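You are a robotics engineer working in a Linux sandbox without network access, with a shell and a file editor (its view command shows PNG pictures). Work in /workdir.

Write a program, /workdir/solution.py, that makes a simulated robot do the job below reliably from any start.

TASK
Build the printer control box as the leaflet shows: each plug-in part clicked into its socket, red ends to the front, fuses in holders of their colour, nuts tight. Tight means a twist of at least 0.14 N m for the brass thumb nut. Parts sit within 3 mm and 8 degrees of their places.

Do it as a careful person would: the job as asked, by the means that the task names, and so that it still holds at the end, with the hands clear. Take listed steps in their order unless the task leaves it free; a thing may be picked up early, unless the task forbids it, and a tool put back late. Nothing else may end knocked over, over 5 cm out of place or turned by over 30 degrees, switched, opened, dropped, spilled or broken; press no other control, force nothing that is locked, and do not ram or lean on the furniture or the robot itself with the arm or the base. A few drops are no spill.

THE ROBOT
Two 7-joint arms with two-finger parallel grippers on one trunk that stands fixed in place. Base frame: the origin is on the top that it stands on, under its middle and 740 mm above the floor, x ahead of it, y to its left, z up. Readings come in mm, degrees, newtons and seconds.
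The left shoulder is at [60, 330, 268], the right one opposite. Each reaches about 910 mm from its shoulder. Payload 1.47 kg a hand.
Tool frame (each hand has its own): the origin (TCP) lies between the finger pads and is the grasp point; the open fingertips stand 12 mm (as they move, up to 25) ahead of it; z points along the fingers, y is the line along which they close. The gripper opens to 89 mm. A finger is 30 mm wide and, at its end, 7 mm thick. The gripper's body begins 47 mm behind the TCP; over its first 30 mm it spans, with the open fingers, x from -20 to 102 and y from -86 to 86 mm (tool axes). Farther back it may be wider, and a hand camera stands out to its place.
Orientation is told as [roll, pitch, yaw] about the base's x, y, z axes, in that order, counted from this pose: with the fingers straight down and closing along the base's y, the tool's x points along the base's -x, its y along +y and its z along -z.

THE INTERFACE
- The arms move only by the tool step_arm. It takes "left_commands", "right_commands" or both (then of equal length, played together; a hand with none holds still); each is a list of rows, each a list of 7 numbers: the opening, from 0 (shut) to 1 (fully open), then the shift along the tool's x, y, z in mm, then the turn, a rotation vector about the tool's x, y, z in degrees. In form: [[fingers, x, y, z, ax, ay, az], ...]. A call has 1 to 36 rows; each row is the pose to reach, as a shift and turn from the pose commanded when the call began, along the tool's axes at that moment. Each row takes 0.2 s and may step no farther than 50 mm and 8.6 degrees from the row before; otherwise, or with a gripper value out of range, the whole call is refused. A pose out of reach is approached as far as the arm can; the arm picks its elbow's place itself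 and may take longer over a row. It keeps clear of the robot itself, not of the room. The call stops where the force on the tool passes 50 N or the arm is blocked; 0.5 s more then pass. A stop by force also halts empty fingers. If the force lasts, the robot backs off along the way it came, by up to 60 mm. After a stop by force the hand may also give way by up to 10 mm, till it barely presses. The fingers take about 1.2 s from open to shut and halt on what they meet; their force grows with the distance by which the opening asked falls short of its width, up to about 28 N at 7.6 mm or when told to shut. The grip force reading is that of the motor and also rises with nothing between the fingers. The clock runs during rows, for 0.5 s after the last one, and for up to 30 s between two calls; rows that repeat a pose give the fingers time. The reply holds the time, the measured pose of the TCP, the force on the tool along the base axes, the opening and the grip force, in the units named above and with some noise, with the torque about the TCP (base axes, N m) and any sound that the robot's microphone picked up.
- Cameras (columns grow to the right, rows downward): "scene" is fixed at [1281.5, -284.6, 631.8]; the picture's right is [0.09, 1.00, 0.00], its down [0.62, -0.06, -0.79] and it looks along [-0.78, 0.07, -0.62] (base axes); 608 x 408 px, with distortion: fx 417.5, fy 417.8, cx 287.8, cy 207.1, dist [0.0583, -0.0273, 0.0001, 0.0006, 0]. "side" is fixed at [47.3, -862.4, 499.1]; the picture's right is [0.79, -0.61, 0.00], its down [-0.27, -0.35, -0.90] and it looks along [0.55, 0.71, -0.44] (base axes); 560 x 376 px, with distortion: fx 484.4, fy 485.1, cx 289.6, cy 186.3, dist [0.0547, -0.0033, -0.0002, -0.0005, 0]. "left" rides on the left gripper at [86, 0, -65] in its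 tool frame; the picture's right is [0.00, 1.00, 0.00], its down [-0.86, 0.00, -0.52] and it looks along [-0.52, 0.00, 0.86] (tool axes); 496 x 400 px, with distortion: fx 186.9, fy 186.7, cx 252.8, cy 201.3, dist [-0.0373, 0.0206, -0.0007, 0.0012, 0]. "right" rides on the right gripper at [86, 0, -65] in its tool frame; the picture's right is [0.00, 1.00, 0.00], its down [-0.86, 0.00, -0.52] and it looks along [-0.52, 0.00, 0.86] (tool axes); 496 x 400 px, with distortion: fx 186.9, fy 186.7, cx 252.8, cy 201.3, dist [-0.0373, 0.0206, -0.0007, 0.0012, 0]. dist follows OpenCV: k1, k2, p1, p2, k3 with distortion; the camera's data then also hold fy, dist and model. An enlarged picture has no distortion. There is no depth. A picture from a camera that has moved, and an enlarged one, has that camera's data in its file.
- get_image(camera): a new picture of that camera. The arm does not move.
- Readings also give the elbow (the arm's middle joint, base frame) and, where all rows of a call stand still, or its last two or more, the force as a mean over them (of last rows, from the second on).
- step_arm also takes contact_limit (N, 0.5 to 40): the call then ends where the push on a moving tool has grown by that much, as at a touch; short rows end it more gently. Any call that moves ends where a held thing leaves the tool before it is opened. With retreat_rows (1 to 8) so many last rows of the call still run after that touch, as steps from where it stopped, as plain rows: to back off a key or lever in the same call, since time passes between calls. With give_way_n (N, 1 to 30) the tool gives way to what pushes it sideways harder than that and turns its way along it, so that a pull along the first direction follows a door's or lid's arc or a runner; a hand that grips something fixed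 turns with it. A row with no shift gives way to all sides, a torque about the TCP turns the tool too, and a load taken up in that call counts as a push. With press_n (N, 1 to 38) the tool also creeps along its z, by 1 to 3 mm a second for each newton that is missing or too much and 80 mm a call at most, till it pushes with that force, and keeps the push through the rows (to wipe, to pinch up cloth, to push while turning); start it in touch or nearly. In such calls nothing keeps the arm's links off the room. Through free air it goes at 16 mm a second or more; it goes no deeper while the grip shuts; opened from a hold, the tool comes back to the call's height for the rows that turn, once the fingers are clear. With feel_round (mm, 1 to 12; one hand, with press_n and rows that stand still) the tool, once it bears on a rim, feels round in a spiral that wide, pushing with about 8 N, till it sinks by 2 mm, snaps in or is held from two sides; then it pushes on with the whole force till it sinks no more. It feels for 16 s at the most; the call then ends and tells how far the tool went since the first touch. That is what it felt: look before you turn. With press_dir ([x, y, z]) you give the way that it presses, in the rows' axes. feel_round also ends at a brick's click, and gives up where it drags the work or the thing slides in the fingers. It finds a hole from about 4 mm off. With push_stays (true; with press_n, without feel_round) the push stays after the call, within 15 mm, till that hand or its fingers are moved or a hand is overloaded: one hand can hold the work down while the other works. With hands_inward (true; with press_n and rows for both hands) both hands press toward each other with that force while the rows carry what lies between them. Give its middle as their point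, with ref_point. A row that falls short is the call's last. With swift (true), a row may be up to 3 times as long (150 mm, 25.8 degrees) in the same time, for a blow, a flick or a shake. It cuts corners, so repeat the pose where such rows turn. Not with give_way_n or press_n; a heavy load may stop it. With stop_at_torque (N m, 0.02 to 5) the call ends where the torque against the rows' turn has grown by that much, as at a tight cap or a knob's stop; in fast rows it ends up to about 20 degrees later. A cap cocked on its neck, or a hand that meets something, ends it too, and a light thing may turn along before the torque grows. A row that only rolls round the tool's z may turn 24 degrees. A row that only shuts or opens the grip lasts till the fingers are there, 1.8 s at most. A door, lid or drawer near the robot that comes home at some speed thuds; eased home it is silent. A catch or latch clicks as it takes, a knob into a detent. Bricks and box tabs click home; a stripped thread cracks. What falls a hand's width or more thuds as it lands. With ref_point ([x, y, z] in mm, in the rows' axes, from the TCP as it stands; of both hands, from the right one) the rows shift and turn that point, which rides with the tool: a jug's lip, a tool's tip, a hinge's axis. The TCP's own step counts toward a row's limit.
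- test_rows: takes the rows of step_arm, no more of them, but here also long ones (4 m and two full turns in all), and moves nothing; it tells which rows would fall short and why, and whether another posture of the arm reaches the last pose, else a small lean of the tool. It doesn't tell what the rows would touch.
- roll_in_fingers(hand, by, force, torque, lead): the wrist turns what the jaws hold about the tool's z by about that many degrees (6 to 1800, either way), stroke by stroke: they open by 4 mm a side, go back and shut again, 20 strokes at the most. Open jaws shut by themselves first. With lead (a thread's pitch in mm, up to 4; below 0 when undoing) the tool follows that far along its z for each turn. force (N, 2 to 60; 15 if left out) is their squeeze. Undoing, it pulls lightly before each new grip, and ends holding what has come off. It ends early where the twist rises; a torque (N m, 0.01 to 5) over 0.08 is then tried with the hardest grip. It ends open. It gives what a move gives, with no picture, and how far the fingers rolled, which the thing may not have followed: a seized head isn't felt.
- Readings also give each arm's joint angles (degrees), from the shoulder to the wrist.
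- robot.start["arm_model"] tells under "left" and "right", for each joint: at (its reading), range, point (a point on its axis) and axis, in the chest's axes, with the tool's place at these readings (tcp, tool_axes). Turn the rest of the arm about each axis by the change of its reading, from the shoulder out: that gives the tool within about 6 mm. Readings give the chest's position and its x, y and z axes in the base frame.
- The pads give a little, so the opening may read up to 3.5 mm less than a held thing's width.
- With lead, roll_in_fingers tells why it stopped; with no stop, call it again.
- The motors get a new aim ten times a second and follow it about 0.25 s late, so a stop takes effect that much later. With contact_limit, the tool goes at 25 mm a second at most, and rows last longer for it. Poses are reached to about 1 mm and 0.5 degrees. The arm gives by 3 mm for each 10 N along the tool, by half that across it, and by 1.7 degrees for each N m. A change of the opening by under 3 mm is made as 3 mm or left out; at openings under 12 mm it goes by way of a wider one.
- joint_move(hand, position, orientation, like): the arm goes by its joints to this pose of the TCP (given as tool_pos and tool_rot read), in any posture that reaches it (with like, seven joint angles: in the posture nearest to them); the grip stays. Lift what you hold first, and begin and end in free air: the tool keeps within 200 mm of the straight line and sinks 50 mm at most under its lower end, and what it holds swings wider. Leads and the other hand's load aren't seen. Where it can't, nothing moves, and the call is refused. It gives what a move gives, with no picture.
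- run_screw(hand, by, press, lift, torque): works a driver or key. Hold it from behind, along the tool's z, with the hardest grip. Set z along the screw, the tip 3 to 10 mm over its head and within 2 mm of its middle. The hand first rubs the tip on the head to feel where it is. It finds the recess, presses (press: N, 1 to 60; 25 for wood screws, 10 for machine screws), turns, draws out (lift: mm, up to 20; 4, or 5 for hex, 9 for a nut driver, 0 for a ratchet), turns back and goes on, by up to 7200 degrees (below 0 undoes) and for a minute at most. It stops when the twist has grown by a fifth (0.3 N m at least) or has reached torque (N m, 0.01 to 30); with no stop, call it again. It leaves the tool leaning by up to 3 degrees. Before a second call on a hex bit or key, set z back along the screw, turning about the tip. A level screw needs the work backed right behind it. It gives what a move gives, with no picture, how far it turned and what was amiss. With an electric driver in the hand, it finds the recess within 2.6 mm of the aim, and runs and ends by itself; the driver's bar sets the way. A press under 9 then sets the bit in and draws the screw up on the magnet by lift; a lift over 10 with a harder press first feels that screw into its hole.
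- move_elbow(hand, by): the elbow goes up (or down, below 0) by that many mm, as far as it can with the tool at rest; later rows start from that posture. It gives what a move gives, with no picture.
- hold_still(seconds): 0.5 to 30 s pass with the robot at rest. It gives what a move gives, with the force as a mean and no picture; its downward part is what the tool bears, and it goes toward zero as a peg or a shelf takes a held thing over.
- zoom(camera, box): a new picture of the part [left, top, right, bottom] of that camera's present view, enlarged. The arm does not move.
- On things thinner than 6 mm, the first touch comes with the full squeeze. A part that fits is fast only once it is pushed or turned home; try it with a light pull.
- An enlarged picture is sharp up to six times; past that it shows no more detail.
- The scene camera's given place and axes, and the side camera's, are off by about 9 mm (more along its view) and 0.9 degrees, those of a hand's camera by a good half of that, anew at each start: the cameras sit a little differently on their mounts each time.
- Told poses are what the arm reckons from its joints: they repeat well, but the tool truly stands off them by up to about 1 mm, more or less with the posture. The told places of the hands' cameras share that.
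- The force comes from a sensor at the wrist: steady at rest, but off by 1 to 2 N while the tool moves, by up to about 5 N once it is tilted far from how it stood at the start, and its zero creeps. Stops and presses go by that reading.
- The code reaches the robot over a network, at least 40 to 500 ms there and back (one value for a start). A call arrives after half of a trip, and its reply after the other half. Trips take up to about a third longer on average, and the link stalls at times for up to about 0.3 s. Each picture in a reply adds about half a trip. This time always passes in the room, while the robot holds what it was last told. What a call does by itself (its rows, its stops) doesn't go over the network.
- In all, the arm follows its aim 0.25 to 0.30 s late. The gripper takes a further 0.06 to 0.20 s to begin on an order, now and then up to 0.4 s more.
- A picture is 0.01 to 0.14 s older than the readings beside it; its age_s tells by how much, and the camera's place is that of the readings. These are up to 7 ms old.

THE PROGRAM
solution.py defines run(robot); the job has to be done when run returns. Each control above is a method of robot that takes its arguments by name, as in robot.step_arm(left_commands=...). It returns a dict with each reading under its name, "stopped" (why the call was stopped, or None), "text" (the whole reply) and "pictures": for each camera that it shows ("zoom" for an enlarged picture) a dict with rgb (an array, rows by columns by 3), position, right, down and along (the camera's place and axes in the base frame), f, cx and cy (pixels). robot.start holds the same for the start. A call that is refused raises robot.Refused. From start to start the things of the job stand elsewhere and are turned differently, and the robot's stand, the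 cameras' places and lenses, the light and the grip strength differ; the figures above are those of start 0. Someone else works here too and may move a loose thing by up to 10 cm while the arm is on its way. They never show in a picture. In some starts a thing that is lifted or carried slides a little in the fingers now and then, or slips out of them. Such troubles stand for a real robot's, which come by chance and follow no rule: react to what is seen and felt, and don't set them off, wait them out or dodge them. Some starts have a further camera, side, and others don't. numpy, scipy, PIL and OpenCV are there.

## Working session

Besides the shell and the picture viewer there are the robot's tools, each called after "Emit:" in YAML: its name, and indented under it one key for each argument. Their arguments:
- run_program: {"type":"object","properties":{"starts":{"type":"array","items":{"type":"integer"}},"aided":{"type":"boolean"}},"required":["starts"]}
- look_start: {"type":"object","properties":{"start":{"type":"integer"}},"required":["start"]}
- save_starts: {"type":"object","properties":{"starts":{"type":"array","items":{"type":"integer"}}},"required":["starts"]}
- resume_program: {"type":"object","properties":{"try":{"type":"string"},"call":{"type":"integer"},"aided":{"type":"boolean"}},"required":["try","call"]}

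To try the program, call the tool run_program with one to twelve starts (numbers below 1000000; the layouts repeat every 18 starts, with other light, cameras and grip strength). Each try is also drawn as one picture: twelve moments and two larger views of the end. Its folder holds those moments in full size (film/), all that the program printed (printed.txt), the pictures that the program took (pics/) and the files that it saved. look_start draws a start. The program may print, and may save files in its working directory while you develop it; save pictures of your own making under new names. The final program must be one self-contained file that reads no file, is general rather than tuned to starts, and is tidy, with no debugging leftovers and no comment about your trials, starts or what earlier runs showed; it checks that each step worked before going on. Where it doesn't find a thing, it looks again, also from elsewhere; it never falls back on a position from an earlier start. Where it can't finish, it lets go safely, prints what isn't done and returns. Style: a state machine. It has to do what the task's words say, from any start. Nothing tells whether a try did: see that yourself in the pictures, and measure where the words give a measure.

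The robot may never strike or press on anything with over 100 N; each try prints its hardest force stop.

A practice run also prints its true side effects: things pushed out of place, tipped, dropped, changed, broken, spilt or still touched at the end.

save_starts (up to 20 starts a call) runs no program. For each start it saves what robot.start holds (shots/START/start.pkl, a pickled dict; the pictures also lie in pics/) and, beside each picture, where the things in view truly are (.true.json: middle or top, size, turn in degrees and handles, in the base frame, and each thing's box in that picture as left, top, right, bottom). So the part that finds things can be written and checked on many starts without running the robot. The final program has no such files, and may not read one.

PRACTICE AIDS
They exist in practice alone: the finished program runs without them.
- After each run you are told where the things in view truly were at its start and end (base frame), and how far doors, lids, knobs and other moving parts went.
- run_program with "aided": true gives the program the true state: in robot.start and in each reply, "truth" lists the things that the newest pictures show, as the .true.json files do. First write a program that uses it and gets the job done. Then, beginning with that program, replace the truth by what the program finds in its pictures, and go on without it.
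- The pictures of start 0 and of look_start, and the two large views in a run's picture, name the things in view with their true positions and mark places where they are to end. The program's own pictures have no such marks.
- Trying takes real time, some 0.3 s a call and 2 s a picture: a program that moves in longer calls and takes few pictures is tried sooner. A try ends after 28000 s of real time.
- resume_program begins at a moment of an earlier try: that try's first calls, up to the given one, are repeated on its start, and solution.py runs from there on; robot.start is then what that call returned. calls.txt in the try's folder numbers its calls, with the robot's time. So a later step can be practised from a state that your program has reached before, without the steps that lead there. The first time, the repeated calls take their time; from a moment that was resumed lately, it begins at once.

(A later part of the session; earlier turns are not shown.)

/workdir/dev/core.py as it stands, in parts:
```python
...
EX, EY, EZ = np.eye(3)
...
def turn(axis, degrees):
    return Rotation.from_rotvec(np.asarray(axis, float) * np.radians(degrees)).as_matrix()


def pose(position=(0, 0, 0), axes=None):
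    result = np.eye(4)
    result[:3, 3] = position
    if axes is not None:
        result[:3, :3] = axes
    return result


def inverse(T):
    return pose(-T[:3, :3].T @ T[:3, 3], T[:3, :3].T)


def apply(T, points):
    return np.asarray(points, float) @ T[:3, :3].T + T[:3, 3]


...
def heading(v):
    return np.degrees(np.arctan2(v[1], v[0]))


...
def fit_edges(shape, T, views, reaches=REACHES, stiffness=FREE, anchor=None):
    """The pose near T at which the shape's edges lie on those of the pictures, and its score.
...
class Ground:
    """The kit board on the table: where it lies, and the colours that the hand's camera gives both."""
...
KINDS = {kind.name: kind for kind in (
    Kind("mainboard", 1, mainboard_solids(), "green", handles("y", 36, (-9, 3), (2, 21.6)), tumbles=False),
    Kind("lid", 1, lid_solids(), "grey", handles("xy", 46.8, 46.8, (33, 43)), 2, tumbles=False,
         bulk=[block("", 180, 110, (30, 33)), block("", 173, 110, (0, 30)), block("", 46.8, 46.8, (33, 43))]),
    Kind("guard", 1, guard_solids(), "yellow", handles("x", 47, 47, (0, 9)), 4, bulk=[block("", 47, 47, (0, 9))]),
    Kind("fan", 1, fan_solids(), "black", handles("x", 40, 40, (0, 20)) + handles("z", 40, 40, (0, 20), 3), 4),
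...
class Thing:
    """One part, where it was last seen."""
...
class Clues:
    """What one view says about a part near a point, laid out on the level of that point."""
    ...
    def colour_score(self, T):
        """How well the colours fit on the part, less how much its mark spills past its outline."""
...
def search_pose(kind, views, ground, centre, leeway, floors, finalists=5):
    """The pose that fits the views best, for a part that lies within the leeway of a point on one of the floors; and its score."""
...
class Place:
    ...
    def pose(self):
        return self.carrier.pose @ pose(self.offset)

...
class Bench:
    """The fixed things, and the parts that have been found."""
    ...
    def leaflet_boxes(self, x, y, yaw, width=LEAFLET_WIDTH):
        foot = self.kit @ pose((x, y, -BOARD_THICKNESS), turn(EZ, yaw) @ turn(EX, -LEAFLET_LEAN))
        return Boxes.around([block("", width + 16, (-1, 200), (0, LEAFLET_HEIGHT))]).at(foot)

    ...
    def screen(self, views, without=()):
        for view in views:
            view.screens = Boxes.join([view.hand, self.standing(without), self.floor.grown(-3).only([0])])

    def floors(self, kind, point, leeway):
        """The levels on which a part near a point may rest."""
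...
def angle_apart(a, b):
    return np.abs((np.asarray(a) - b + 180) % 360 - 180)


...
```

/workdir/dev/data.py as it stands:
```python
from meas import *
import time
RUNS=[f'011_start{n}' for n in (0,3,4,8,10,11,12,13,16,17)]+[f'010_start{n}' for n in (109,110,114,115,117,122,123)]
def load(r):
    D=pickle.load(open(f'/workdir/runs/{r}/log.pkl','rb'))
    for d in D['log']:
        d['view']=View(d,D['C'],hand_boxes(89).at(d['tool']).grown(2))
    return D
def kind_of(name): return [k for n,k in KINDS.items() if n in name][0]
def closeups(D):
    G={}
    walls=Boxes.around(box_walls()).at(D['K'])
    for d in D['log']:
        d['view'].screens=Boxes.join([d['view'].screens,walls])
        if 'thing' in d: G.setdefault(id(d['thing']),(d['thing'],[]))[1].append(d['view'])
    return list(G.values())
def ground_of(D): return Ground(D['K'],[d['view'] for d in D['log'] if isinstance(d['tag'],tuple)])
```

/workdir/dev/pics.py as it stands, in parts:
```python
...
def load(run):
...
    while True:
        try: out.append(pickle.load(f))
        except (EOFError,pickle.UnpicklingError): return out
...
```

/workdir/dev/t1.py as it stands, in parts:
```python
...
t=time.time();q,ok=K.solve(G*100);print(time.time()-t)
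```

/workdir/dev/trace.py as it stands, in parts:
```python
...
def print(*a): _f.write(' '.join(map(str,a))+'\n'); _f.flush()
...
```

```bash
cd /workdir && cat dev/pics.py && cd dev && python3 - <<'E'
from data import *
for run,ns in (('022_start1',(81,84,86,113,115)),('022_start5',(82,85,87,89))):
    f=open(f'/workdir/runs/{run}/pics.pkl','rb')
    for i in range(max(ns)+1):
        p=pickle.load(f)
        if p['n'] in ns:
            k,T,_=[t for t in p['things'] if t[2]][0]; mid=apply(T,KINDS[k].shape.middle)
            x=min([x for x in p['truth'] if k in x['name']],key=lambda x:np.linalg.norm(x['centre']-mid))
            mb=[x for x in p['truth'] if 'mainb' in x['name']]
            print(run,p['n'],'mine',round(heading(T[:3,0]),1),{a:b for a,b in x.items() if a in('centre','turn','tilt','turn_deg','yaw')},'tool',round(heading(p['tool'][:3,0])),'mb',mb and (mb[0]['centre'],[mb[0].get(a) for a in ('turn','yaw','tilt')]))
print(x)
E
```

```text
from meas import *
import glob
def load(run):
    out=[]; f=open(sorted(glob.glob(f'/workdir/runs/{run}*/pics.pkl'),key=len)[0],'rb')
    while True:
        try: out.append(pickle.load(f))
        except (EOFError,pickle.UnpicklingError): return out
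def view(p): return View(p,p['C'],p['tool'],p['width'])
def draw(p,scale=2,gamma=0.8,only=False,raw=False):
    v=view(p); im=None
    ts=[Thing(KINDS[n],T) for n,T,m in p['things'] or [] if m or not only]
    for t in ([] if raw else ts):
        v.screens=Boxes.join([v.hand]+[o.boxes for o in ts if o is not t])
        if v.shows(v.project(t.middle),-200): im=overlay(t.kind.shape,t.pose,v,scale,gamma=gamma,im=im)
    if im is None: im=cv2.resize((255*(v.rgb/255.)**gamma).astype('uint8'),None,fx=scale,fy=scale,interpolation=cv2.INTER_CUBIC)
    cv2.putText(im,f"{p['n']} {p['tag']}",(5,20),0,0.6,(255,255,0),2)
    return im
def save(ims,cols=2,out='/tmp/o.png'):
    h=max(i.shape[0] for i in ims); w=max(i.shape[1] for i in ims)
    ims=[np.pad(i,((0,h-i.shape[0]),(0,w-i.shape[1]),(0,0))) for i in ims]; ims+= [0*ims[0]]*(-len(ims)%cols)
    cv2.imwrite(out,np.vstack([np.hstack(ims[i:i+cols]) for i in range(0,len(ims),cols)])[...,::-1])
if __name__=='__main__':
    P=load(sys.argv[1]); sc=float(sys.argv[2])
    ims=[draw(P[int(k.rstrip('r'))],sc,raw=k.endswith('r')) for k in sys.argv[4:]]; save(ims,min(int(sys.argv[3]),len(ims)))
022_start1 81 mine -60.0 {'centre': [507.0, -357.0, 23.0], 'yaw': -60.0, 'tilt': 0} tool 0 mb ([531.0, -251.0, 33.0], [None, -9.0, 0])
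022_start1 84 mine -7.9 {'centre': [513.0, -221.0, 53.0], 'yaw': 172.0, 'tilt': 0} tool -8 mb ([531.0, -251.0, 33.0], [None, -9.0, 0])
022_start1 86 mine -7.8 {'centre': [511.0, -222.0, 53.0], 'yaw': 172.0, 'tilt': 1} tool -8 mb ([531.0, -252.0, 33.0], [None, -9.0, 0])
022_start1 113 mine -8.0 {'centre': [536.0, -225.0, 52.0], 'yaw': 172.0, 'tilt': 1} tool -8 mb ([531.0, -252.0, 33.0], [None, -9.0, 0])
022_start1 115 mine -8.0 {'centre': [534.0, -226.0, 54.0], 'yaw': 172.0, 'tilt': 1} tool -8 mb ([531.0, -251.0, 33.0], [None, -9.0, 0])
022_start5 82 mine 60.1 {'centre': [549.0, 289.0, 20.0], 'yaw': 61.0, 'tilt': 0} tool 15 mb ([513.0, 183.0, 30.0], [None, 177.0, 0])
022_start5 85 mine 177.3 {'centre': [534.0, 155.0, 49.0], 'yaw': -3.0, 'tilt': 0} tool -3 mb ([513.0, 183.0, 30.0], [None, 177.0, 0])
022_start5 87 mine 177.3 {'centre': [533.0, 155.0, 52.0], 'yaw': -3.0, 'tilt': 0} tool -3 mb ([513.0, 182.0, 30.0], [None, 177.0, 0])
022_start5 89 mine 176.7 {'centre': [533.0, 155.0, 51.0], 'yaw': -3.0, 'tilt': 1} tool -3 mb ([513.0, 183.0, 30.0], [None, 177.0, 0])
{'name': 'stepper driver', 'centre': [533.0, 155.0, 51.0], 'size': [15.0, 22.0, 22.0], 'yaw': -3.0, 'tilt': 1, 'foot_top_z': [39.0, 62.0]}
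```

```bash
cd /workdir/dev && python3 pics.py 022_start1 0.8 3 80 81 82 83 84 85 && grep -A3 -E "#(230|240) " ../runs/022_start1/log.txt | head -3; sed -n 230,231p ../runs/022_start1/calls.txt | cut -c1-400
```

```text
   #230 374s travel/swing_to join  (-13.0 -103.4 69.4) F(0.1 -0.5 -0.3) w22.8 
   pic 82 refind
  refind True 0.63 d(0.1 -0.4 0.0)(0.0 0.0 0.0) (-9.6 -108.3 -0.4) t1 y129 err(-0.1 0.9 0.5) tt0
230 373.7 s joint_move
231 374.0 s zoom
```

View /tmp/o.png

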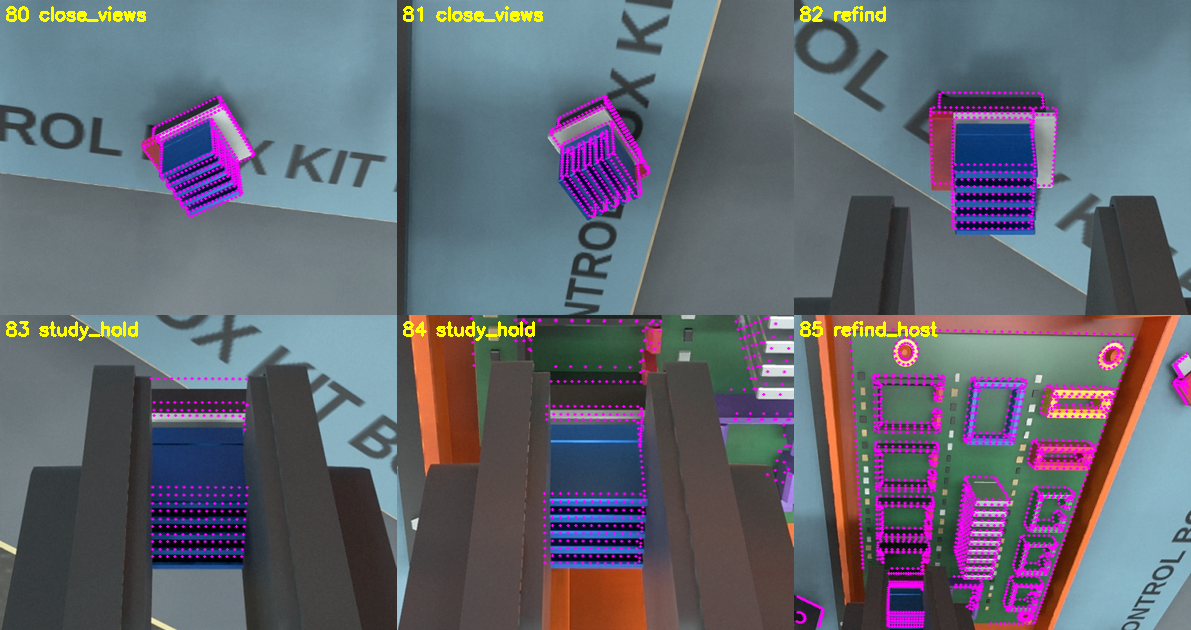

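```bash
cd /workdir/dev && python3 - <<'E'
from pics import *
for run,ns in (('022_start1',(81,82,83,84,111,113)),('022_start5',(83,85,95))):
    P=load(run)
    for n in ns:
        p=P[n]; k,T,_=[t for t in p['things'] if t[2]][0]
        print(run,n,p['tag'],'part',round(heading(T[:3,0])),'tool',round(heading(p['tool'][:3,0])),'rel',round(heading((inverse(T)@p['tool'])[:3,0])))
E
ls ../runs/022_start1/pics | sed -n 165,168p; cat ../runs/022_start1/pics/$(ls ../runs/022_start1/pics | grep json | sed -n 84p) | tr -d ' \n' | cut -c1-500
```

```text
022_start1 81 close_views part -60 tool 0 rel 60
022_start1 82 refind part 120 tool 120 rel 0
022_start1 83 study_hold part 120 tool 120 rel 0
022_start1 84 study_hold part -8 tool -8 rel 0
022_start1 111 refind part 60 tool 60 rel 0
022_start1 113 study_hold part -8 tool -8 rel 0
022_start5 83 refind part -119 tool 61 rel -180
022_start5 85 study_hold part 177 tool -3 rel -180
022_start5 95 refind part -18 tool 72 rel 90
1126_zoom.json
1126_zoom.png
112_zoom.json
112_zoom.png
{"position":[498.9,-285.5,135.9],"right":[-0.5027,-0.8644,0.0038],"down":[-0.5647,0.3318,0.7556],"along":[-0.6544,0.3777,-0.655],"f":840.7,"cx":233.7,"cy":309.6,"age_s":0.045}
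```

```bash
cd /workdir && cat src/h_search.py src/f_colour.py; grep -A14 "def driver_solids\|def wifi_solids\|def terminal_solids" src/d_models.py | grep -v '^$' | head -50
```

```text
# ----------------------------------------------------------------------------
# Finding how a part lies: a search over its poses by colours and edges
# ----------------------------------------------------------------------------
SLANTS = 8  # edge directions that are told apart


def sphere(count):
    z, angle = 1 - (2 * np.arange(count) + 1) / count, np.arange(count) * 2.39996
    return np.c_[np.sqrt(1 - z**2) * np.cos(angle), np.sqrt(1 - z**2) * np.sin(angle), z]


class Aspects:
    """A few face points and edge points of a shape, for each side that it can be seen from."""

    def __init__(self, shape, count):
        self.sides = sphere(220)
        faces, edges, weights = [], [], []
        for side in self.sides:
            chosen, areas = shape.seen_faces(shape.middle + 300 * side)
            faces.append(chosen[evenly(areas, count)])
            chosen = shape.seen_edges(shape.middle + 300 * side)
            lengths = np.linalg.norm(np.cross(shape.edge_ways[chosen], side), axis=1) * shape.spacing
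            edges.append(chosen[evenly(lengths, count)])
            weights.append(areas.sum())
        self.face_points, self.face_stuffs = shape.face_points[faces] - shape.middle, shape.face_stuffs[faces]
        self.edge_points, self.edge_ways = shape.edge_points[edges] - shape.middle, shape.edge_ways[edges]
        self.area = np.mean(weights)
        self.weights = np.array(weights) / self.area


def edge_evidence(flat, scale):
    """For each edge direction, how surely a picture has such an edge at each pixel."""
    gx, gy = (cv2.Sobel(flat, cv2.CV_32F, *order, scale=scale / 8) for order in ((1, 0), (0, 1)))
    xx, yy, xy = (cv2.GaussianBlur(np.einsum("ijk,ijk->ij", a, b), (0, 0), 1.0) for a, b in ((gx, gx), (gy, gy), (gx, gy)))
    power = np.hypot(xx - yy, 2 * xy) + 1e-6
    strength = np.maximum(np.sqrt(power) - 0.7 * cv2.blur(np.minimum(np.sqrt(power), 4), (11, 11)) - 0.3, 0)
    strength /= strength + 2.5
    angles = 2 * np.pi * np.arange(SLANTS, dtype=np.float32) / SLANTS
    return [strength * ramp(((yy - xx) * np.cos(a) - 2 * xy * np.sin(a)) / power, 0.35, 0.85) for a in angles]


class Clues:
    """What one view says about a part near a point, laid out on the level of that point."""

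    def __init__(self, view, ground, kind, centre, leeway):
        shape = kind.shape
        self.view, self.kind, self.centre = view, kind, centre
        self.cell = min(shape.radius / 20, 2.0)
        self.half = int((1.7 * shape.radius + leeway + 8) / self.cell)
        fine = (np.arange(4 * self.half + 2) - 2 * self.half - 0.5) * self.cell / 2
        coarse = np.arange(-self.half, self.half + 1) * self.cell
        points = grid(coarse, coarse) + centre
        rays = (points[::3, ::3] - view.eye).reshape(-1, 3)
        sight = centre - view.eye
        seen = view.sees(view.eye + rays * ((sight @ sight) / (rays @ sight))[:, None]).reshape(points[::3, ::3].shape[:2])
        seen = cv2.erode(cv2.resize(seen.astype(np.float32), points.shape[:2], interpolation=cv2.INTER_NEAREST), np.ones((3, 3)))
        pitch = self.cell / 2 * view.f / (sight @ view.camera[:3, 2])
        tones = view.tones if pitch < 1.5 else cv2.GaussianBlur(view.tones, (0, 0), 0.4 * pitch)
        edges = edge_evidence(sample(tones, view.project(grid(fine, fine) + centre)), 1 / min(pitch, np.sqrt(pitch)))
        edges = [cv2.resize(e, points.shape[:2], interpolation=cv2.INTER_AREA) for e in edges]
        self.colours = ground.evidence(view, points, shape.stuffs) * seen
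        self.maps = []
        for blur in (1.8, 1.1, 0.6):
            spread = cv2.getStructuringElement(cv2.MORPH_ELLIPSE, (3, 3))
            layers = [*self.colours, *((cv2.dilate(e, spread, iterations=int(blur + 0.3)) - 0.3) * seen for e in edges)]
            self.maps.append(np.array([cv2.GaussianBlur(layer, (0, 0), blur) for layer in layers]).ravel())

    def lay(self, offsets):
        """Where points, given from the centre, come to lie in the maps."""
        eye = self.view.eye - self.centre
        return (eye[:2] + (offsets[..., :2] - eye[:2]) * (eye[2] / (eye[2] - offsets[..., 2:]))) / self.cell

    def index(self, layers, places):
        side = 2 * self.half + 1
        cells = np.clip(np.rint(places).astype(np.int32) + self.half, 0, side - 1)
        return ((layers * side + cells[..., 1]) * side + cells[..., 0]).astype(np.int32)

    def rate(self, axes, offsets, shifts, stage):
        """A quick score for each pose (axes, and the middle's offset) with each further shift."""
        aspects = self.kind.aspects
        side = np.argmax((self.view.eye - self.centre) @ axes @ aspects.sides.T, axis=1)
        back = axes.transpose(0, 2, 1)
        faces = self.index(aspects.face_stuffs[side], self.lay(aspects.face_points[side] @ back + offsets[:, None]))
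        points = aspects.edge_points[side] @ back + offsets[:, None]
        places = self.lay(points)
        ways = self.lay(points + aspects.edge_ways[side] @ back) - places
        slants = np.rint(np.arctan2(ways[..., 1], ways[..., 0]) * SLANTS / np.pi).astype(int) % SLANTS
        edges = self.index(len(self.colours) + slants, places)
        steps = (np.rint(self.lay(shifts)) @ (1, 2 * self.half + 1)).astype(np.int32)
        colour, edge = (self.maps[stage].take(at[:, :, None] + steps, mode="clip").mean(1) for at in (faces, edges))
        return colour * aspects.weights[side, None] + 1.5 * edge

    def colour_score(self, T):
        """How well the colours fit on the part, less how much its mark spills past its outline."""
        shape = self.kind.shape
        chosen, areas = shape.seen_faces(apply(inverse(T), self.view.eye))
        at = self.index(shape.face_stuffs[chosen], self.lay(apply(T, shape.face_points[chosen]) - self.centre))
        outline = self.lay(apply(T, shape.hull) - self.centre)
        ways = np.array([turn(EZ, angle)[:2, 0] for angle in range(0, 360, 15)])
        middle = outline.mean(0)
        ring = middle + ways * (((outline - middle) @ ways.T).max(0)[:, None] + 3)
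        spill = np.maximum(self.colours.ravel()[self.index(shape.stuffs.index(self.kind.mark), ring)], 0).mean()
        return self.colours.ravel()[at] @ areas / ((areas.sum() + self.kind.aspects.area) / 2) - spill


def lattice(*axes):
    return np.array(list(itertools.product(*axes)), float)


def distinct(kind, axes, offsets, scores, count, apart):
    """The best poses, leaving out those that resemble a better one."""
    scores, kept = scores.copy(), []
    while len(kept) < count and scores.max() > -np.inf:
        best = np.argmax(scores)
        kept.append(best)
        likeness = np.einsum("nij,sij->ns", axes, axes[best] @ kind.symmetries).max(1)
        scores[(likeness > 1 + 2 * np.cos(np.radians(apart))) & (np.linalg.norm(offsets - offsets[best], axis=1) < kind.shape.radius / 4)] = -np.inf
    return kept


def search_pose(kind, views, ground, centre, leeway, floors, finalists=5):
    """The pose that fits the views best, for a part that lies within the leeway of a point on one of the floors; and its score."""
    shape = kind.shape
    clues = [Clues(view, ground, kind, centre, leeway) for view in views]
    cell = clues[0].cell
    step = min(20.0, 800 / shape.radius)
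    axes = np.array([turn(EZ, yaw) @ rest for rest in kind.rests for yaw in np.arange(0, 360, step)])
    axes = axes[distinct(kind, axes, np.zeros((len(axes), 3)), np.zeros(len(axes)), len(axes), step / 3)]
    heights = -((shape.hull - shape.middle) @ axes[:, 2].T).min(0)
    offsets = np.outer(heights + min(floors) - centre[2], EZ)
    span = np.arange(-round(leeway / cell / 4), round(leeway / cell / 4) + 1) * cell * 4
    shifts = lattice(span, span, np.array(floors) - min(floors))
    shifts = shifts[np.hypot(shifts[:, 0], shifts[:, 1]) < leeway + 3 * cell]
    around = lattice(*[(0, -1, 1)] * 3)
    for stage, (count, shift) in enumerate(((24, 2.0), (12, 1.0), (finalists, 0))):
        scores = sum(clue.rate(axes, offsets, shifts, stage) for clue in clues)
        offsets = offsets + shifts[scores.argmax(1)]
        kept = distinct(kind, axes, offsets, scores.max(1), count, 1.2 * step)
        axes, offsets = axes[kept], offsets[kept]
        if shift:
            turns = Rotation.from_rotvec(around * step / (2 + 2 * stage), degrees=True).as_matrix()
            axes, offsets = (turns @ axes[:, None]).reshape(-1, 3, 3), np.repeat(offsets, len(turns), axis=0)
            shifts = around * shift * cell
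    results = []
    for R, offset in zip(axes, offsets):
        T, edges = fit_edges(shape, pose(centre + offset - R @ shape.middle, R), views, (9, 6) * (not kind.tumbles) + REACHES)
        in_sight = sum(view.sees(apply(T, shape.hull)).mean() for view in views) / min(len(views), 2)
        results.append((T, (edges + 0.5 * np.mean([clue.colour_score(T) for clue in clues])) * min(in_sight / 0.7, 1)))
    return max(results, key=lambda result: result[1])


# ----------------------------------------------------------------------------
# Colours
# ----------------------------------------------------------------------------
HUES = {"blue": (220, 22, 0.52), "green": (135, 30, 0.3), "red": (0, 14, 0.5), "yellow": (48, 12, 0.45), "brass": (42, 16, 0.35),
        "purple": (282, 28, 0.28), "orange": (20, 12, 0.45)}


def ramp(value, low, high):
    return np.clip((value - low) / (high - low), 0, 1)


def hue_saturation(rgb):
    return cv2.cvtColor((np.asarray(rgb, np.float32) + 6) / 261, cv2.COLOR_RGB2HSV)


def tint(hsv, hue, spread, saturation):
    """How surely each pixel has about this hue and at least this saturation."""
    off = np.abs((hsv[..., 0] - hue + 180) % 360 - 180)
    return ramp(off, spread + 5, spread - 5) * ramp(hsv[..., 1], saturation - 0.08, saturation + 0.08)


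def chroma(rgb):
    return np.log((rgb[..., ::2] + 6) / (rgb[..., 1:2] + 6))


class Ground:
    """The kit board on the table: where it lies, and the colours that the hand's camera gives both."""

    def __init__(self, kit, views):
        self.kit, self.to_kit = kit, inverse(kit)
        boards, tables = [], []
        for view in views:
            pixels = grid(np.arange(4, view.size[0], 9), np.arange(4, view.size[1], 9))[..., :2].reshape(-1, 2)
            points = view.on_level(pixels, kit[2, 3])
            rgb, inset = view.rgb[pixels[:, 1].astype(int), pixels[:, 0].astype(int)] + 1.0, self.inset(points)
            seen = view.sees(points) & (view.rays(pixels)[:, 2] < -0.3)
            board, table = rgb[seen & (inset > 5)], rgb[seen & (inset < -15) & (inset > -70)]
            if min(len(board), len(table)) > 150:
                tables.append(np.median(table, 0))
                blueness = (board / tables[-1])[:, 2] / (board / tables[-1])[:, 0]
                boards += list(board[(blueness > 1.2) & (blueness < 2)] / tables[-1])
        if not boards:
            raise Setback("the kit board is not in view")
        self.grey = np.median([table / table[1] for table in tables], 0).astype(np.float32)
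        self.board = np.median(boards, 0).astype(np.float32)

    def inset(self, points):
        """How far inside the kit board's rim each point lies."""
        local = apply(self.to_kit, points)[..., :2]
        return np.minimum(local - BOARD[0], BOARD[1] - local).min(-1)

    def level(self, points):
        return self.kit[2, 3] - BOARD_THICKNESS * (self.inset(points) < 0)

    def read(self, view, pixels):
        """For some pixels: their colours, and how much they have the hue of the board and of the table."""
        rgb = sample(view.smooth, pixels) / self.grey
        hsv = hue_saturation(rgb)
        over_board = self.inset(view.on_level(pixels, self.kit[2, 3])) > 0
        blue = chroma(90 * self.board)
        board = ramp(np.linalg.norm(chroma(rgb) - blue, axis=-1) / np.linalg.norm(blue), 0.9, 0.55) * over_board
        return rgb[..., 1] + 1, hsv, board, ramp(hsv[..., 1], 0.32, 0.16) * ~over_board

    def table_tone(self, view, pixels=None):
        """How bright the table is, or would be, among the pixels or in the whole view."""
        whole = pixels is None
        pixels = grid(np.arange(4, view.size[0], 9), np.arange(4, view.size[1], 9))[..., :2] if whole else pixels
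        bright, _, board, table = self.read(view, pixels)
        plain = (np.maximum(board, table) > 0.8) & view.shows(pixels) & (self.inset(view.on_level(pixels, self.kit[2, 3])) > (-40 if whole else -200))
        if plain.mean() < 0.03:
            return 80.0 if whole else self.table_tone(view)
        return np.percentile((bright / np.where(board > 0.8, self.board[1], 1))[plain], 60)

    def roughness(self, view, points):
        """For a grid of points, how surely the view shows an edge on the otherwise plain table."""
        pixels = view.project(points)
        scale = view.f / np.linalg.norm(points.mean((0, 1)) - view.eye)
        tone = cv2.GaussianBlur(view.tones.mean(2), (0, 0), 0.5 * scale)
        slope = cv2.GaussianBlur(np.hypot(*np.gradient(tone)) * scale, (0, 0), scale)
        return ramp(sample(slope, pixels), 1.0, 2.5) * (self.inset(view.on_level(pixels, self.kit[2, 3])) < -7)

    def evidence(self, view, points, stuffs):
        """For a grid of points and each stuff: from 1, the view shows that stuff there, to -1, it does not."""
        pixels = view.project(points)
        bright, hsv, board, table = self.read(view, pixels)
        bright = bright / self.table_tone(view, pixels[::3, ::3])
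        board, table = board * ramp(bright, 0.55, 0.95), table * ramp(bright, 0.5, 0.85) * ramp(bright, 1.45, 1.2)
        dull = ramp(hsv[..., 1] * np.minimum(hsv[..., 2] * 3, 1), 0.5, 0.3)
        likes = {"black": dull * ramp(bright, 1.5, 1.0) * (1 - board), "metal": 0.55 + 0.25 * dull, "hole": 0.5,
                 "white": dull * (0.6 + 0.4 * ramp(bright, 0.8, 1.5)),
                 "grey": ramp(hsv[..., 1], 0.32, 0.16) * (1 - board) * (0.5 + 0.5 * ramp(bright, 0.7, 1.3))}
        likes = [likes[stuff] if stuff in likes else tint(hsv, *HUES[stuff]) for stuff in stuffs]
        return np.array([like * (2 - np.maximum(1.25 * board, table)) - 1 for like in likes], np.float32)


def driver_solids():
    fins = [block("blue", (x - 0.7, x + 0.7), 12.9, (11.8, 21.7)) for x in np.linspace(-5.8, 5.8, 5)]
    return plug("black", 13, 18, True) + fins + [
        block("white", 15, (-7, 10.3), (7, 8.6)), block("red", 15, (-10.9, -7), (7, 9.1)), block("blue", 13, 12.9, (8.6, 11.8))]
def terminal_solids():
    screws = [rod("metal", (x, 0), 1.9, (20, 21.05)) for x in (-3.8, 3.8)]
    mouths = [block("black", (x - 2.6, x + 2.6), (-6.1, -5), (9.5, 14.5)) for x in (-3.8, 3.8)]
    return plug("green", 13, 9, True) + [block("green", 15, 12, (7, 21), 0.8)] + screws + mouths
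def relay_solids():
    return plug("black", 16, 12) + [block("blue", 19, 15, (7, 22), 0.6)]
def wifi_solids():
    tracks = [block("brass", (x - 0.5, x + 0.5), 12, (8, 8.65)) for x in (-11, -9, -7)]
    return plug("black", 18, 11, True) + tracks + [
        block("purple", 24.8, 15.9, (7, 8.6)), block("metal", (-4.5, 11.5), 13, (8, 17.5), 0.5)]
def fuse_solids(colour):
    return [block(colour, 5.5, 19, (6.8, 20), 0.8)] + [block("metal", 0.8, (y - 2.6, y + 2.6), (0, 7.5)) for y in (-4.6, 4.6)]
def grommet_solids():
    outline = [(1.85, 21.7), (6, 21.7), (6, 0), (3.2, 0), (1.85, 1.4)]
    flanges = [prism("black", 1, 23.6, [(sign * x, z) for x, z in outline]) for sign in SIGNS]
    return flanges + [block("black", 3.7, 15.4, (4.2, 21.7)), rod("black", (0, 12.6), 3.1, 12.6, axis=0)]
```

```bash
cd /workdir && sed -n 1,153p src/e_vision.py; grep -A42 "^class Shape" src/c_shapes.py
```

```text
# ----------------------------------------------------------------------------
# Pictures, and fitting a shape's edges to them
# ----------------------------------------------------------------------------
def told_pose(picture):
    axes = np.array([picture["right"], picture["down"], picture["along"]]).T
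    return pose(picture["position"], Rotation.from_matrix(axes).as_matrix())


class View:
    """An undistorted picture with its camera's pose."""

    def __init__(self, picture, correction=None, tool=None, opening=0.0):
        self.rgb = np.ascontiguousarray(picture["rgb"], dtype=np.uint8)
        if np.any(picture.get("dist", 0)):
            lens, plain = (np.array([[picture["f"], 0, picture["cx"]], [0, picture[name], picture["cy"]], [0, 0, 1]]) for name in ("fy", "f"))
            self.rgb = cv2.undistort(self.rgb, lens, np.array(picture["dist"], float), None, plain)
        self.told, self.tool = told_pose(picture), tool
        self.camera = self.told if correction is None else self.told @ correction
        self.f, self.centre = float(picture["f"]), np.array([picture["cx"], picture["cy"]], float)
        self.size = np.array(self.rgb.shape[1::-1])
        self.hand = None if tool is None else hand_boxes(opening).at(tool)
        self.screens = self.hand  # boxes that may stand in front of what is looked at

    @property
    def eye(self):
        return self.camera[:3, 3]

    @cached_property
    def smooth(self):
        return cv2.GaussianBlur(self.rgb.astype(np.float32), (0, 0), 0.8)

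    @cached_property
    def tones(self):
        """The picture, smoothed, with the contrast of dark parts raised."""
        return cv2.GaussianBlur(48.4 * (self.rgb.astype(np.float32) / 16 + 0.3) ** 0.6, (0, 0), 0.7)

    def project(self, points):
        local = (np.asarray(points) - self.eye) @ self.camera[:3, :3]
        return self.centre + self.f * local[..., :2] / np.maximum(local[..., 2:], 1.0)

    def rays(self, pixels):
        flat = (np.asarray(pixels, float) - self.centre) / self.f
        return flat @ self.camera[:3, :2].T + self.camera[:3, 2]

    def on_level(self, pixels, z):
        rays = self.rays(pixels)
        return self.eye + rays * ((z - self.eye[2]) / rays[..., 2:])

    def shows(self, pixels, border=0):
        return np.all((pixels >= border) & (pixels <= self.size - 1 - border), axis=-1)

    def sees(self, points, border=3):
        seen = self.shows(self.project(points), border)
        return seen if self.screens is None else seen & ~self.screens.hides(points, self.eye)


def sample(image, pixels):
    pixels = pixels.astype(np.float32)
    return cv2.remap(image, pixels[..., 0], pixels[..., 1], cv2.INTER_LINEAR, borderMode=cv2.BORDER_REPLICATE)


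def visible_edges(shape, T, view):
    chosen = shape.seen_edges(apply(inverse(T), view.eye))
    return chosen[view.sees(apply(T, shape.edge_points[chosen]))]


@dataclass
class Match:
    """For each edge point: how far off the picture's edge lies, and how that changes with the point."""

    points: np.ndarray
    gaps: np.ndarray
    across: np.ndarray
    slopes: np.ndarray
    strengths: np.ndarray


def match_edges(shape, T, view, chosen, reach, slip=0.0):
    points = apply(T, shape.edge_points[chosen])
    if not len(points):
        return Match(points, np.zeros(0), np.zeros((0, 2)), np.zeros((0, 3)), np.zeros(0))
    pixels = view.project(points)
    along = view.project(points + 0.1 * shape.edge_ways[chosen] @ T[:3, :3].T) - pixels
    along /= np.linalg.norm(along, axis=1, keepdims=True) + 1e-9
    across = along[:, ::-1] * (1, -1)
    steps = np.arange(-int(2 * reach + 3), int(2 * reach + 3) + 1)
    line = (pixels + slip)[:, None] + steps[None, :, None] * across[:, None]
    before, on, after = (sample(view.tones, line + k * along[:, None]) for k in (-1.5, 0, 1.5))
    profile = (before + on + after) / 3
    rise = np.linalg.norm(profile[:, 2:] - profile[:, :-2], axis=2) / 2
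    sideways = np.linalg.norm(after - before, axis=2)[:, 2:-2] / 3
    left, mid, right = rise[:, :-2], rise[:, 1:-1], rise[:, 2:]
    clean = np.maximum(mid - 1.5 * sideways - 0.5, 0) * ((mid >= left) & (mid > right))
    worth = clean / (clean + 4.0)
    best = np.argmax(np.sqrt(clean) * worth * np.exp(-0.5 * (steps[2:-2] / reach) ** 2), axis=1)
    pick = np.arange(len(points)), best
    gaps = steps[2:-2][best] + np.clip(0.5 * (right[pick] - left[pick]) / (2 * mid[pick] - left[pick] - right[pick] + 1e-6), -0.5, 0.5)
    local = (points - view.eye) @ view.camera[:3, :3]
    slopes = np.c_[across, -np.sum(across * local[:, :2], 1) / local[:, 2]] * (view.f / local[:, 2:])
    return Match(points, gaps, across, slopes @ view.camera[:3, :3].T, worth[pick])


def pose_rows(match, T):
    """How each gap closes with a nudge of T in its own frame."""
    return np.hstack([match.slopes @ T[:3, :3], np.cross(match.points - T[:3, 3], match.slopes) @ T[:3, :3]])


def robust_step(rows, gaps, strengths, reach, stiffness, pull=0.0):
    """Least squares that sets outliers aside; stiffness and pull are a prior on the step."""
    step = np.zeros(rows.shape[1])
    for width in (2.5 * reach, 1.5 * reach, max(reach, 1.2)):
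        weights = strengths * np.maximum(1 - ((gaps - rows @ step) / width) ** 2, 0) ** 2
        step = np.linalg.solve((rows.T * weights) @ rows + stiffness, (rows.T * weights) @ gaps + np.sum(stiffness * pull, 1))
    return step


def edge_score(matches):
    """The share of the edges that the pictures bear out."""
    gaps, strengths = (np.concatenate([getattr(m, name) for m in matches]) for name in ("gaps", "strengths"))
    return float(np.sum(strengths * np.exp(-0.5 * gaps**2)) / (len(gaps) + 5))


REACHES = (5, 3, 2, 1.3, 1.3)  # pixels, round by round
FREE = np.diag([0.3, 0.3, 0.3, 30.0, 30.0, 30.0])
LEVEL = np.diag([0.3, 0.3, 0.3, 1e12, 1e12, 30.0])


def doubts(T, frame, shifts, turns):
    """The stiffness of a prior on T, from how far it may be off along and about a frame's axes."""
    axes = T[:3, :3].T @ frame[:3, :3]
    return block_diag(*(axes @ np.diag(80 / np.square(spread)) @ axes.T for spread in (shifts, np.radians(turns))))


def fit_edges(shape, T, views, reaches=REACHES, stiffness=FREE, anchor=None):
    """The pose near T at which the shape's edges lie on those of the pictures, and its score.

    Each picture may slip by a few pixels, as the arm knows the camera's place only so well.
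    """
    seen_at, slips = None, np.zeros((len(views), 2))
    stiffness = block_diag(stiffness, np.eye(slips.size) * (6.0 if len(views) > 1 else 1e6))
    for reach in reaches:
        if seen_at is None or angle_between(seen_at, T) > 1.5 or distance(seen_at, T) > 1.0:
            seen_at, chosen = T, [visible_edges(shape, T, view) for view in views]
        matches = [match_edges(shape, T, view, c, reach, slip) for view, c, slip in zip(views, chosen, slips)]
        rows = np.hstack([np.vstack([pose_rows(m, T) for m in matches]), block_diag(*[m.across for m in matches])])
        back = np.eye(4) if anchor is None else inverse(T) @ anchor
        pull = np.r_[back[:3, 3], np.radians(turn_vector(back[:3, :3])), -slips.ravel()]
        step = robust_step(rows, np.concatenate([m.gaps for m in matches]), np.concatenate([m.strengths for m in matches]),
                           reach, stiffness, pull)
        T, slips = T @ nudge(step), slips + step[6:].reshape(-1, 2)
    return T, edge_score(matches)


class Shape:
    """What a thing looks like: its solids, and points along the edges that can show."""

    def __init__(self, solids, spacing=1.5):
        self.solids = solids
        self.faces = [face_planes(solid.corners) for solid in solids]
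        self.planes = np.vstack(self.faces).astype(np.float32)
        self.first_plane = np.cumsum([0] + [len(f) for f in self.faces[:-1]])
        corners = np.vstack([solid.corners for solid in solids])
        self.hull = corners[ConvexHull(corners).vertices]
        self.low, self.high = corners.min(0), corners.max(0)
        self.middle = (self.low + self.high) / 2
        self.radius = np.linalg.norm(self.hull - self.middle, axis=1).max()
        self.stuffs, self.spacing = sorted({solid.stuff for solid in solids}), spacing
        self._sample_edges(spacing)
        self._sample_faces(self.radius / 14)

    def inside(self, points):
        """For each point and each solid, whether the point lies in it."""
        depth = points.astype(np.float32) @ self.planes[:, :3].T + self.planes[:, 3]
        return np.maximum.reduceat(depth, self.first_plane, axis=1) < 0

    def _sample_edges(self, spacing):
        rows = []
        for index, (solid, planes) in enumerate(zip(self.solids, self.faces)):
            on = np.abs(solid.corners @ planes[:, :3].T + planes[:, 3]) < 1e-4
            for f, g in zip(*np.nonzero(np.triu(on.T.astype(int) @ on, 1) == 2)):
                a, b = solid.corners[on[:, f] & on[:, g]]
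                length = np.linalg.norm(b - a)
                count = int(length / spacing + 0.7)
                rows += [[*(a + (b - a) * (k + 0.5) / count), *((b - a) / length), *planes[f, :3], *planes[g, :3], index]
                         for k in range(count)]
        rows = np.array(rows)
        points, first, second = rows[:, :3], rows[:, 6:9], rows[:, 9:12]
        stuffs = np.array([solid.stuff for solid in self.solids])
        alike = stuffs[rows[:, 12].astype(int), None] == stuffs
        bend = np.sum(first * second, 1, keepdims=True)
        over = [self.inside(points + 0.06 * n - 0.12 * (m - bend * n)) for n, m in ((first, second), (second, first))]
        past = [self.inside(points - 0.02 * n + 0.12 * (m - bend * n)) for n, m in ((first, second), (second, first))]
        covered = self.inside(points + 0.06 * (first + second)).any(1)
        flush = ~covered & ((past[0] & alike).any(1) | (past[1] & alike).any(1))
        keep = ~flush & ~(over[0].any(1) & over[1].any(1))
        self.edge_points, self.edge_ways = points[keep], rows[keep, 3:6]
```

```bash
cd /workdir/dev && cat > ev.py <<'E'
from pics import *
SH=[np.array([60,330,268.]),np.array([60,-330,268.])]
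def bench_at(p):
    B=Bench(p['K'],SH); B.leaflet=B.leaflet_boxes(0,2000,0)
    g=Ground.__new__(Ground); g.kit,g.to_kit=B.kit,B.to_kit; g.grey,g.board=p['ground']; B.ground=g
    B.things=[Thing(KINDS[k],T) for k,T,m in p['things']]
    th=[t for t,x in zip(B.things,p['things']) if x[2]]
    return B,th[0] if th else None
def truth_of(p,th):
    tr=[x for x in p['truth'] or [] if th.kind.name in x['name']]
    return min(tr,key=lambda x:np.linalg.norm(x['centre']-th.middle)) if tr else None
def inspections(run):
    P=load(run); out=[]
    for i,p in enumerate(P[:-1]):
        if p['tag']=='close_views' and P[i-1]['tag']!='close_views' and P[i+1]['tag']=='close_views': out.append((p,P[i+1]))
    return out
E
cat > f1.py <<'E'
from ev import *
from multiprocessing import Pool
def job(run):
    s=run+':'
    for a,b in inspections(run):
        B,th=bench_at(a); x=truth_of(b,th)
        if not x or th.kind.name not in('driver','terminal','wifi') or x['tilt']>5: continue
        vs=[view(a),view(b)]; B.screen(vs,[th]); k=th.kind
        T,sc=search_pose(k,vs,B.ground,th.middle,10,B.floors(k,th.middle,10))
        wrong=angle_apart(heading(T[:3,0]),x['yaw'])>20
        cl=[Clues(v,B.ground,k,apply(T,k.shape.middle),3) for v in vs]; r=[]
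        for yaw in ((180,0) if wrong else (0,180)):
            U,e=fit_edges(k.shape,T@pose(axes=turn(EZ,yaw)),vs); r.append((e,np.mean([c.colour_score(U) for c in cl])))
        s+=f" {'WRONG' if wrong else ''}{k.name[0]}{a['n']}[{r[0][0]:.2f} {r[0][0]-r[1][0]:+.2f} {r[0][1]-r[1][1]:+.2f}]".replace('0.','.')
    return s
with Pool(2) as p:
    for s in p.imap(job,[f'022_start{i}' for i in range(6)]): print(s)
E
OMP_NUM_THREADS=1 python3 f1.py
```

```text
022_start0: d58[.47 +.07 +.33] d75[.59 +.07 +.35] d82[.62 +.06 +.31] d94[.60 +.06 +.34] d111[.58 +.07 +.39] w135[.52 +.26 +.33] t155[.46 +.08 +.14] t167[.48 +.06 +.09] t203[.46 +.07 +.14]
022_start1: d63[.63 +.08 +.36] WRONGd80[.51 +.04 +.35] d92[.62 +.07 +.37] WRONGd109[.62 +.05 +.34] d121[.49 +.04 +.36] d138[.63 +.06 +.34] d145[.62 +.07 +.40] w184[.56 +.27 +.31] t196[.53 +.06 +.14] t213[.46 +.05 +.13] t225[.49 +.05 +.12]
022_start2: d65[.70 +.13 +.36] d77[.59 +.07 +.39] d89[.58 +.10 +.36] d101[.49 +.07 +.31]
022_start3: d63[.33 +.00 +.36] d80[.54 +.04 +.40] d87[.60 +.06 +.33] d99[.50 +.06 +.30] d249[.56 +.05 +.32] w273[.58 +.28 +.13] w278[.58 +.29 +.15] t290[.51 +.08 +.11] t302[.52 +.10 +.14] t314[.52 +.08 +.10]
022_start4: d63[.43 +.04 +.34] d75[.50 +.05 +.37] d92[.62 +.09 +.36] d115[.48 +.05 +.31] d141[.59 +.08 +.34] d158[.62 +.08 +.31] w177[.62 +.30 +.06] w182[.57 +.32 +.32] t194[.52 +.05 +.13] t201[.55 +.05 +.15] t218[.52 +.05 +.12]
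022_start5: d64[.64 +.09 +.39] WRONGd81[.58 +.06 +.35] d93[.40 -.00 +.32] d106[.38 -.01 +.35] d123[.58 +.08 +.38] d140[.38 +.02 +.38] d147[.59 +.06 +.37]
```

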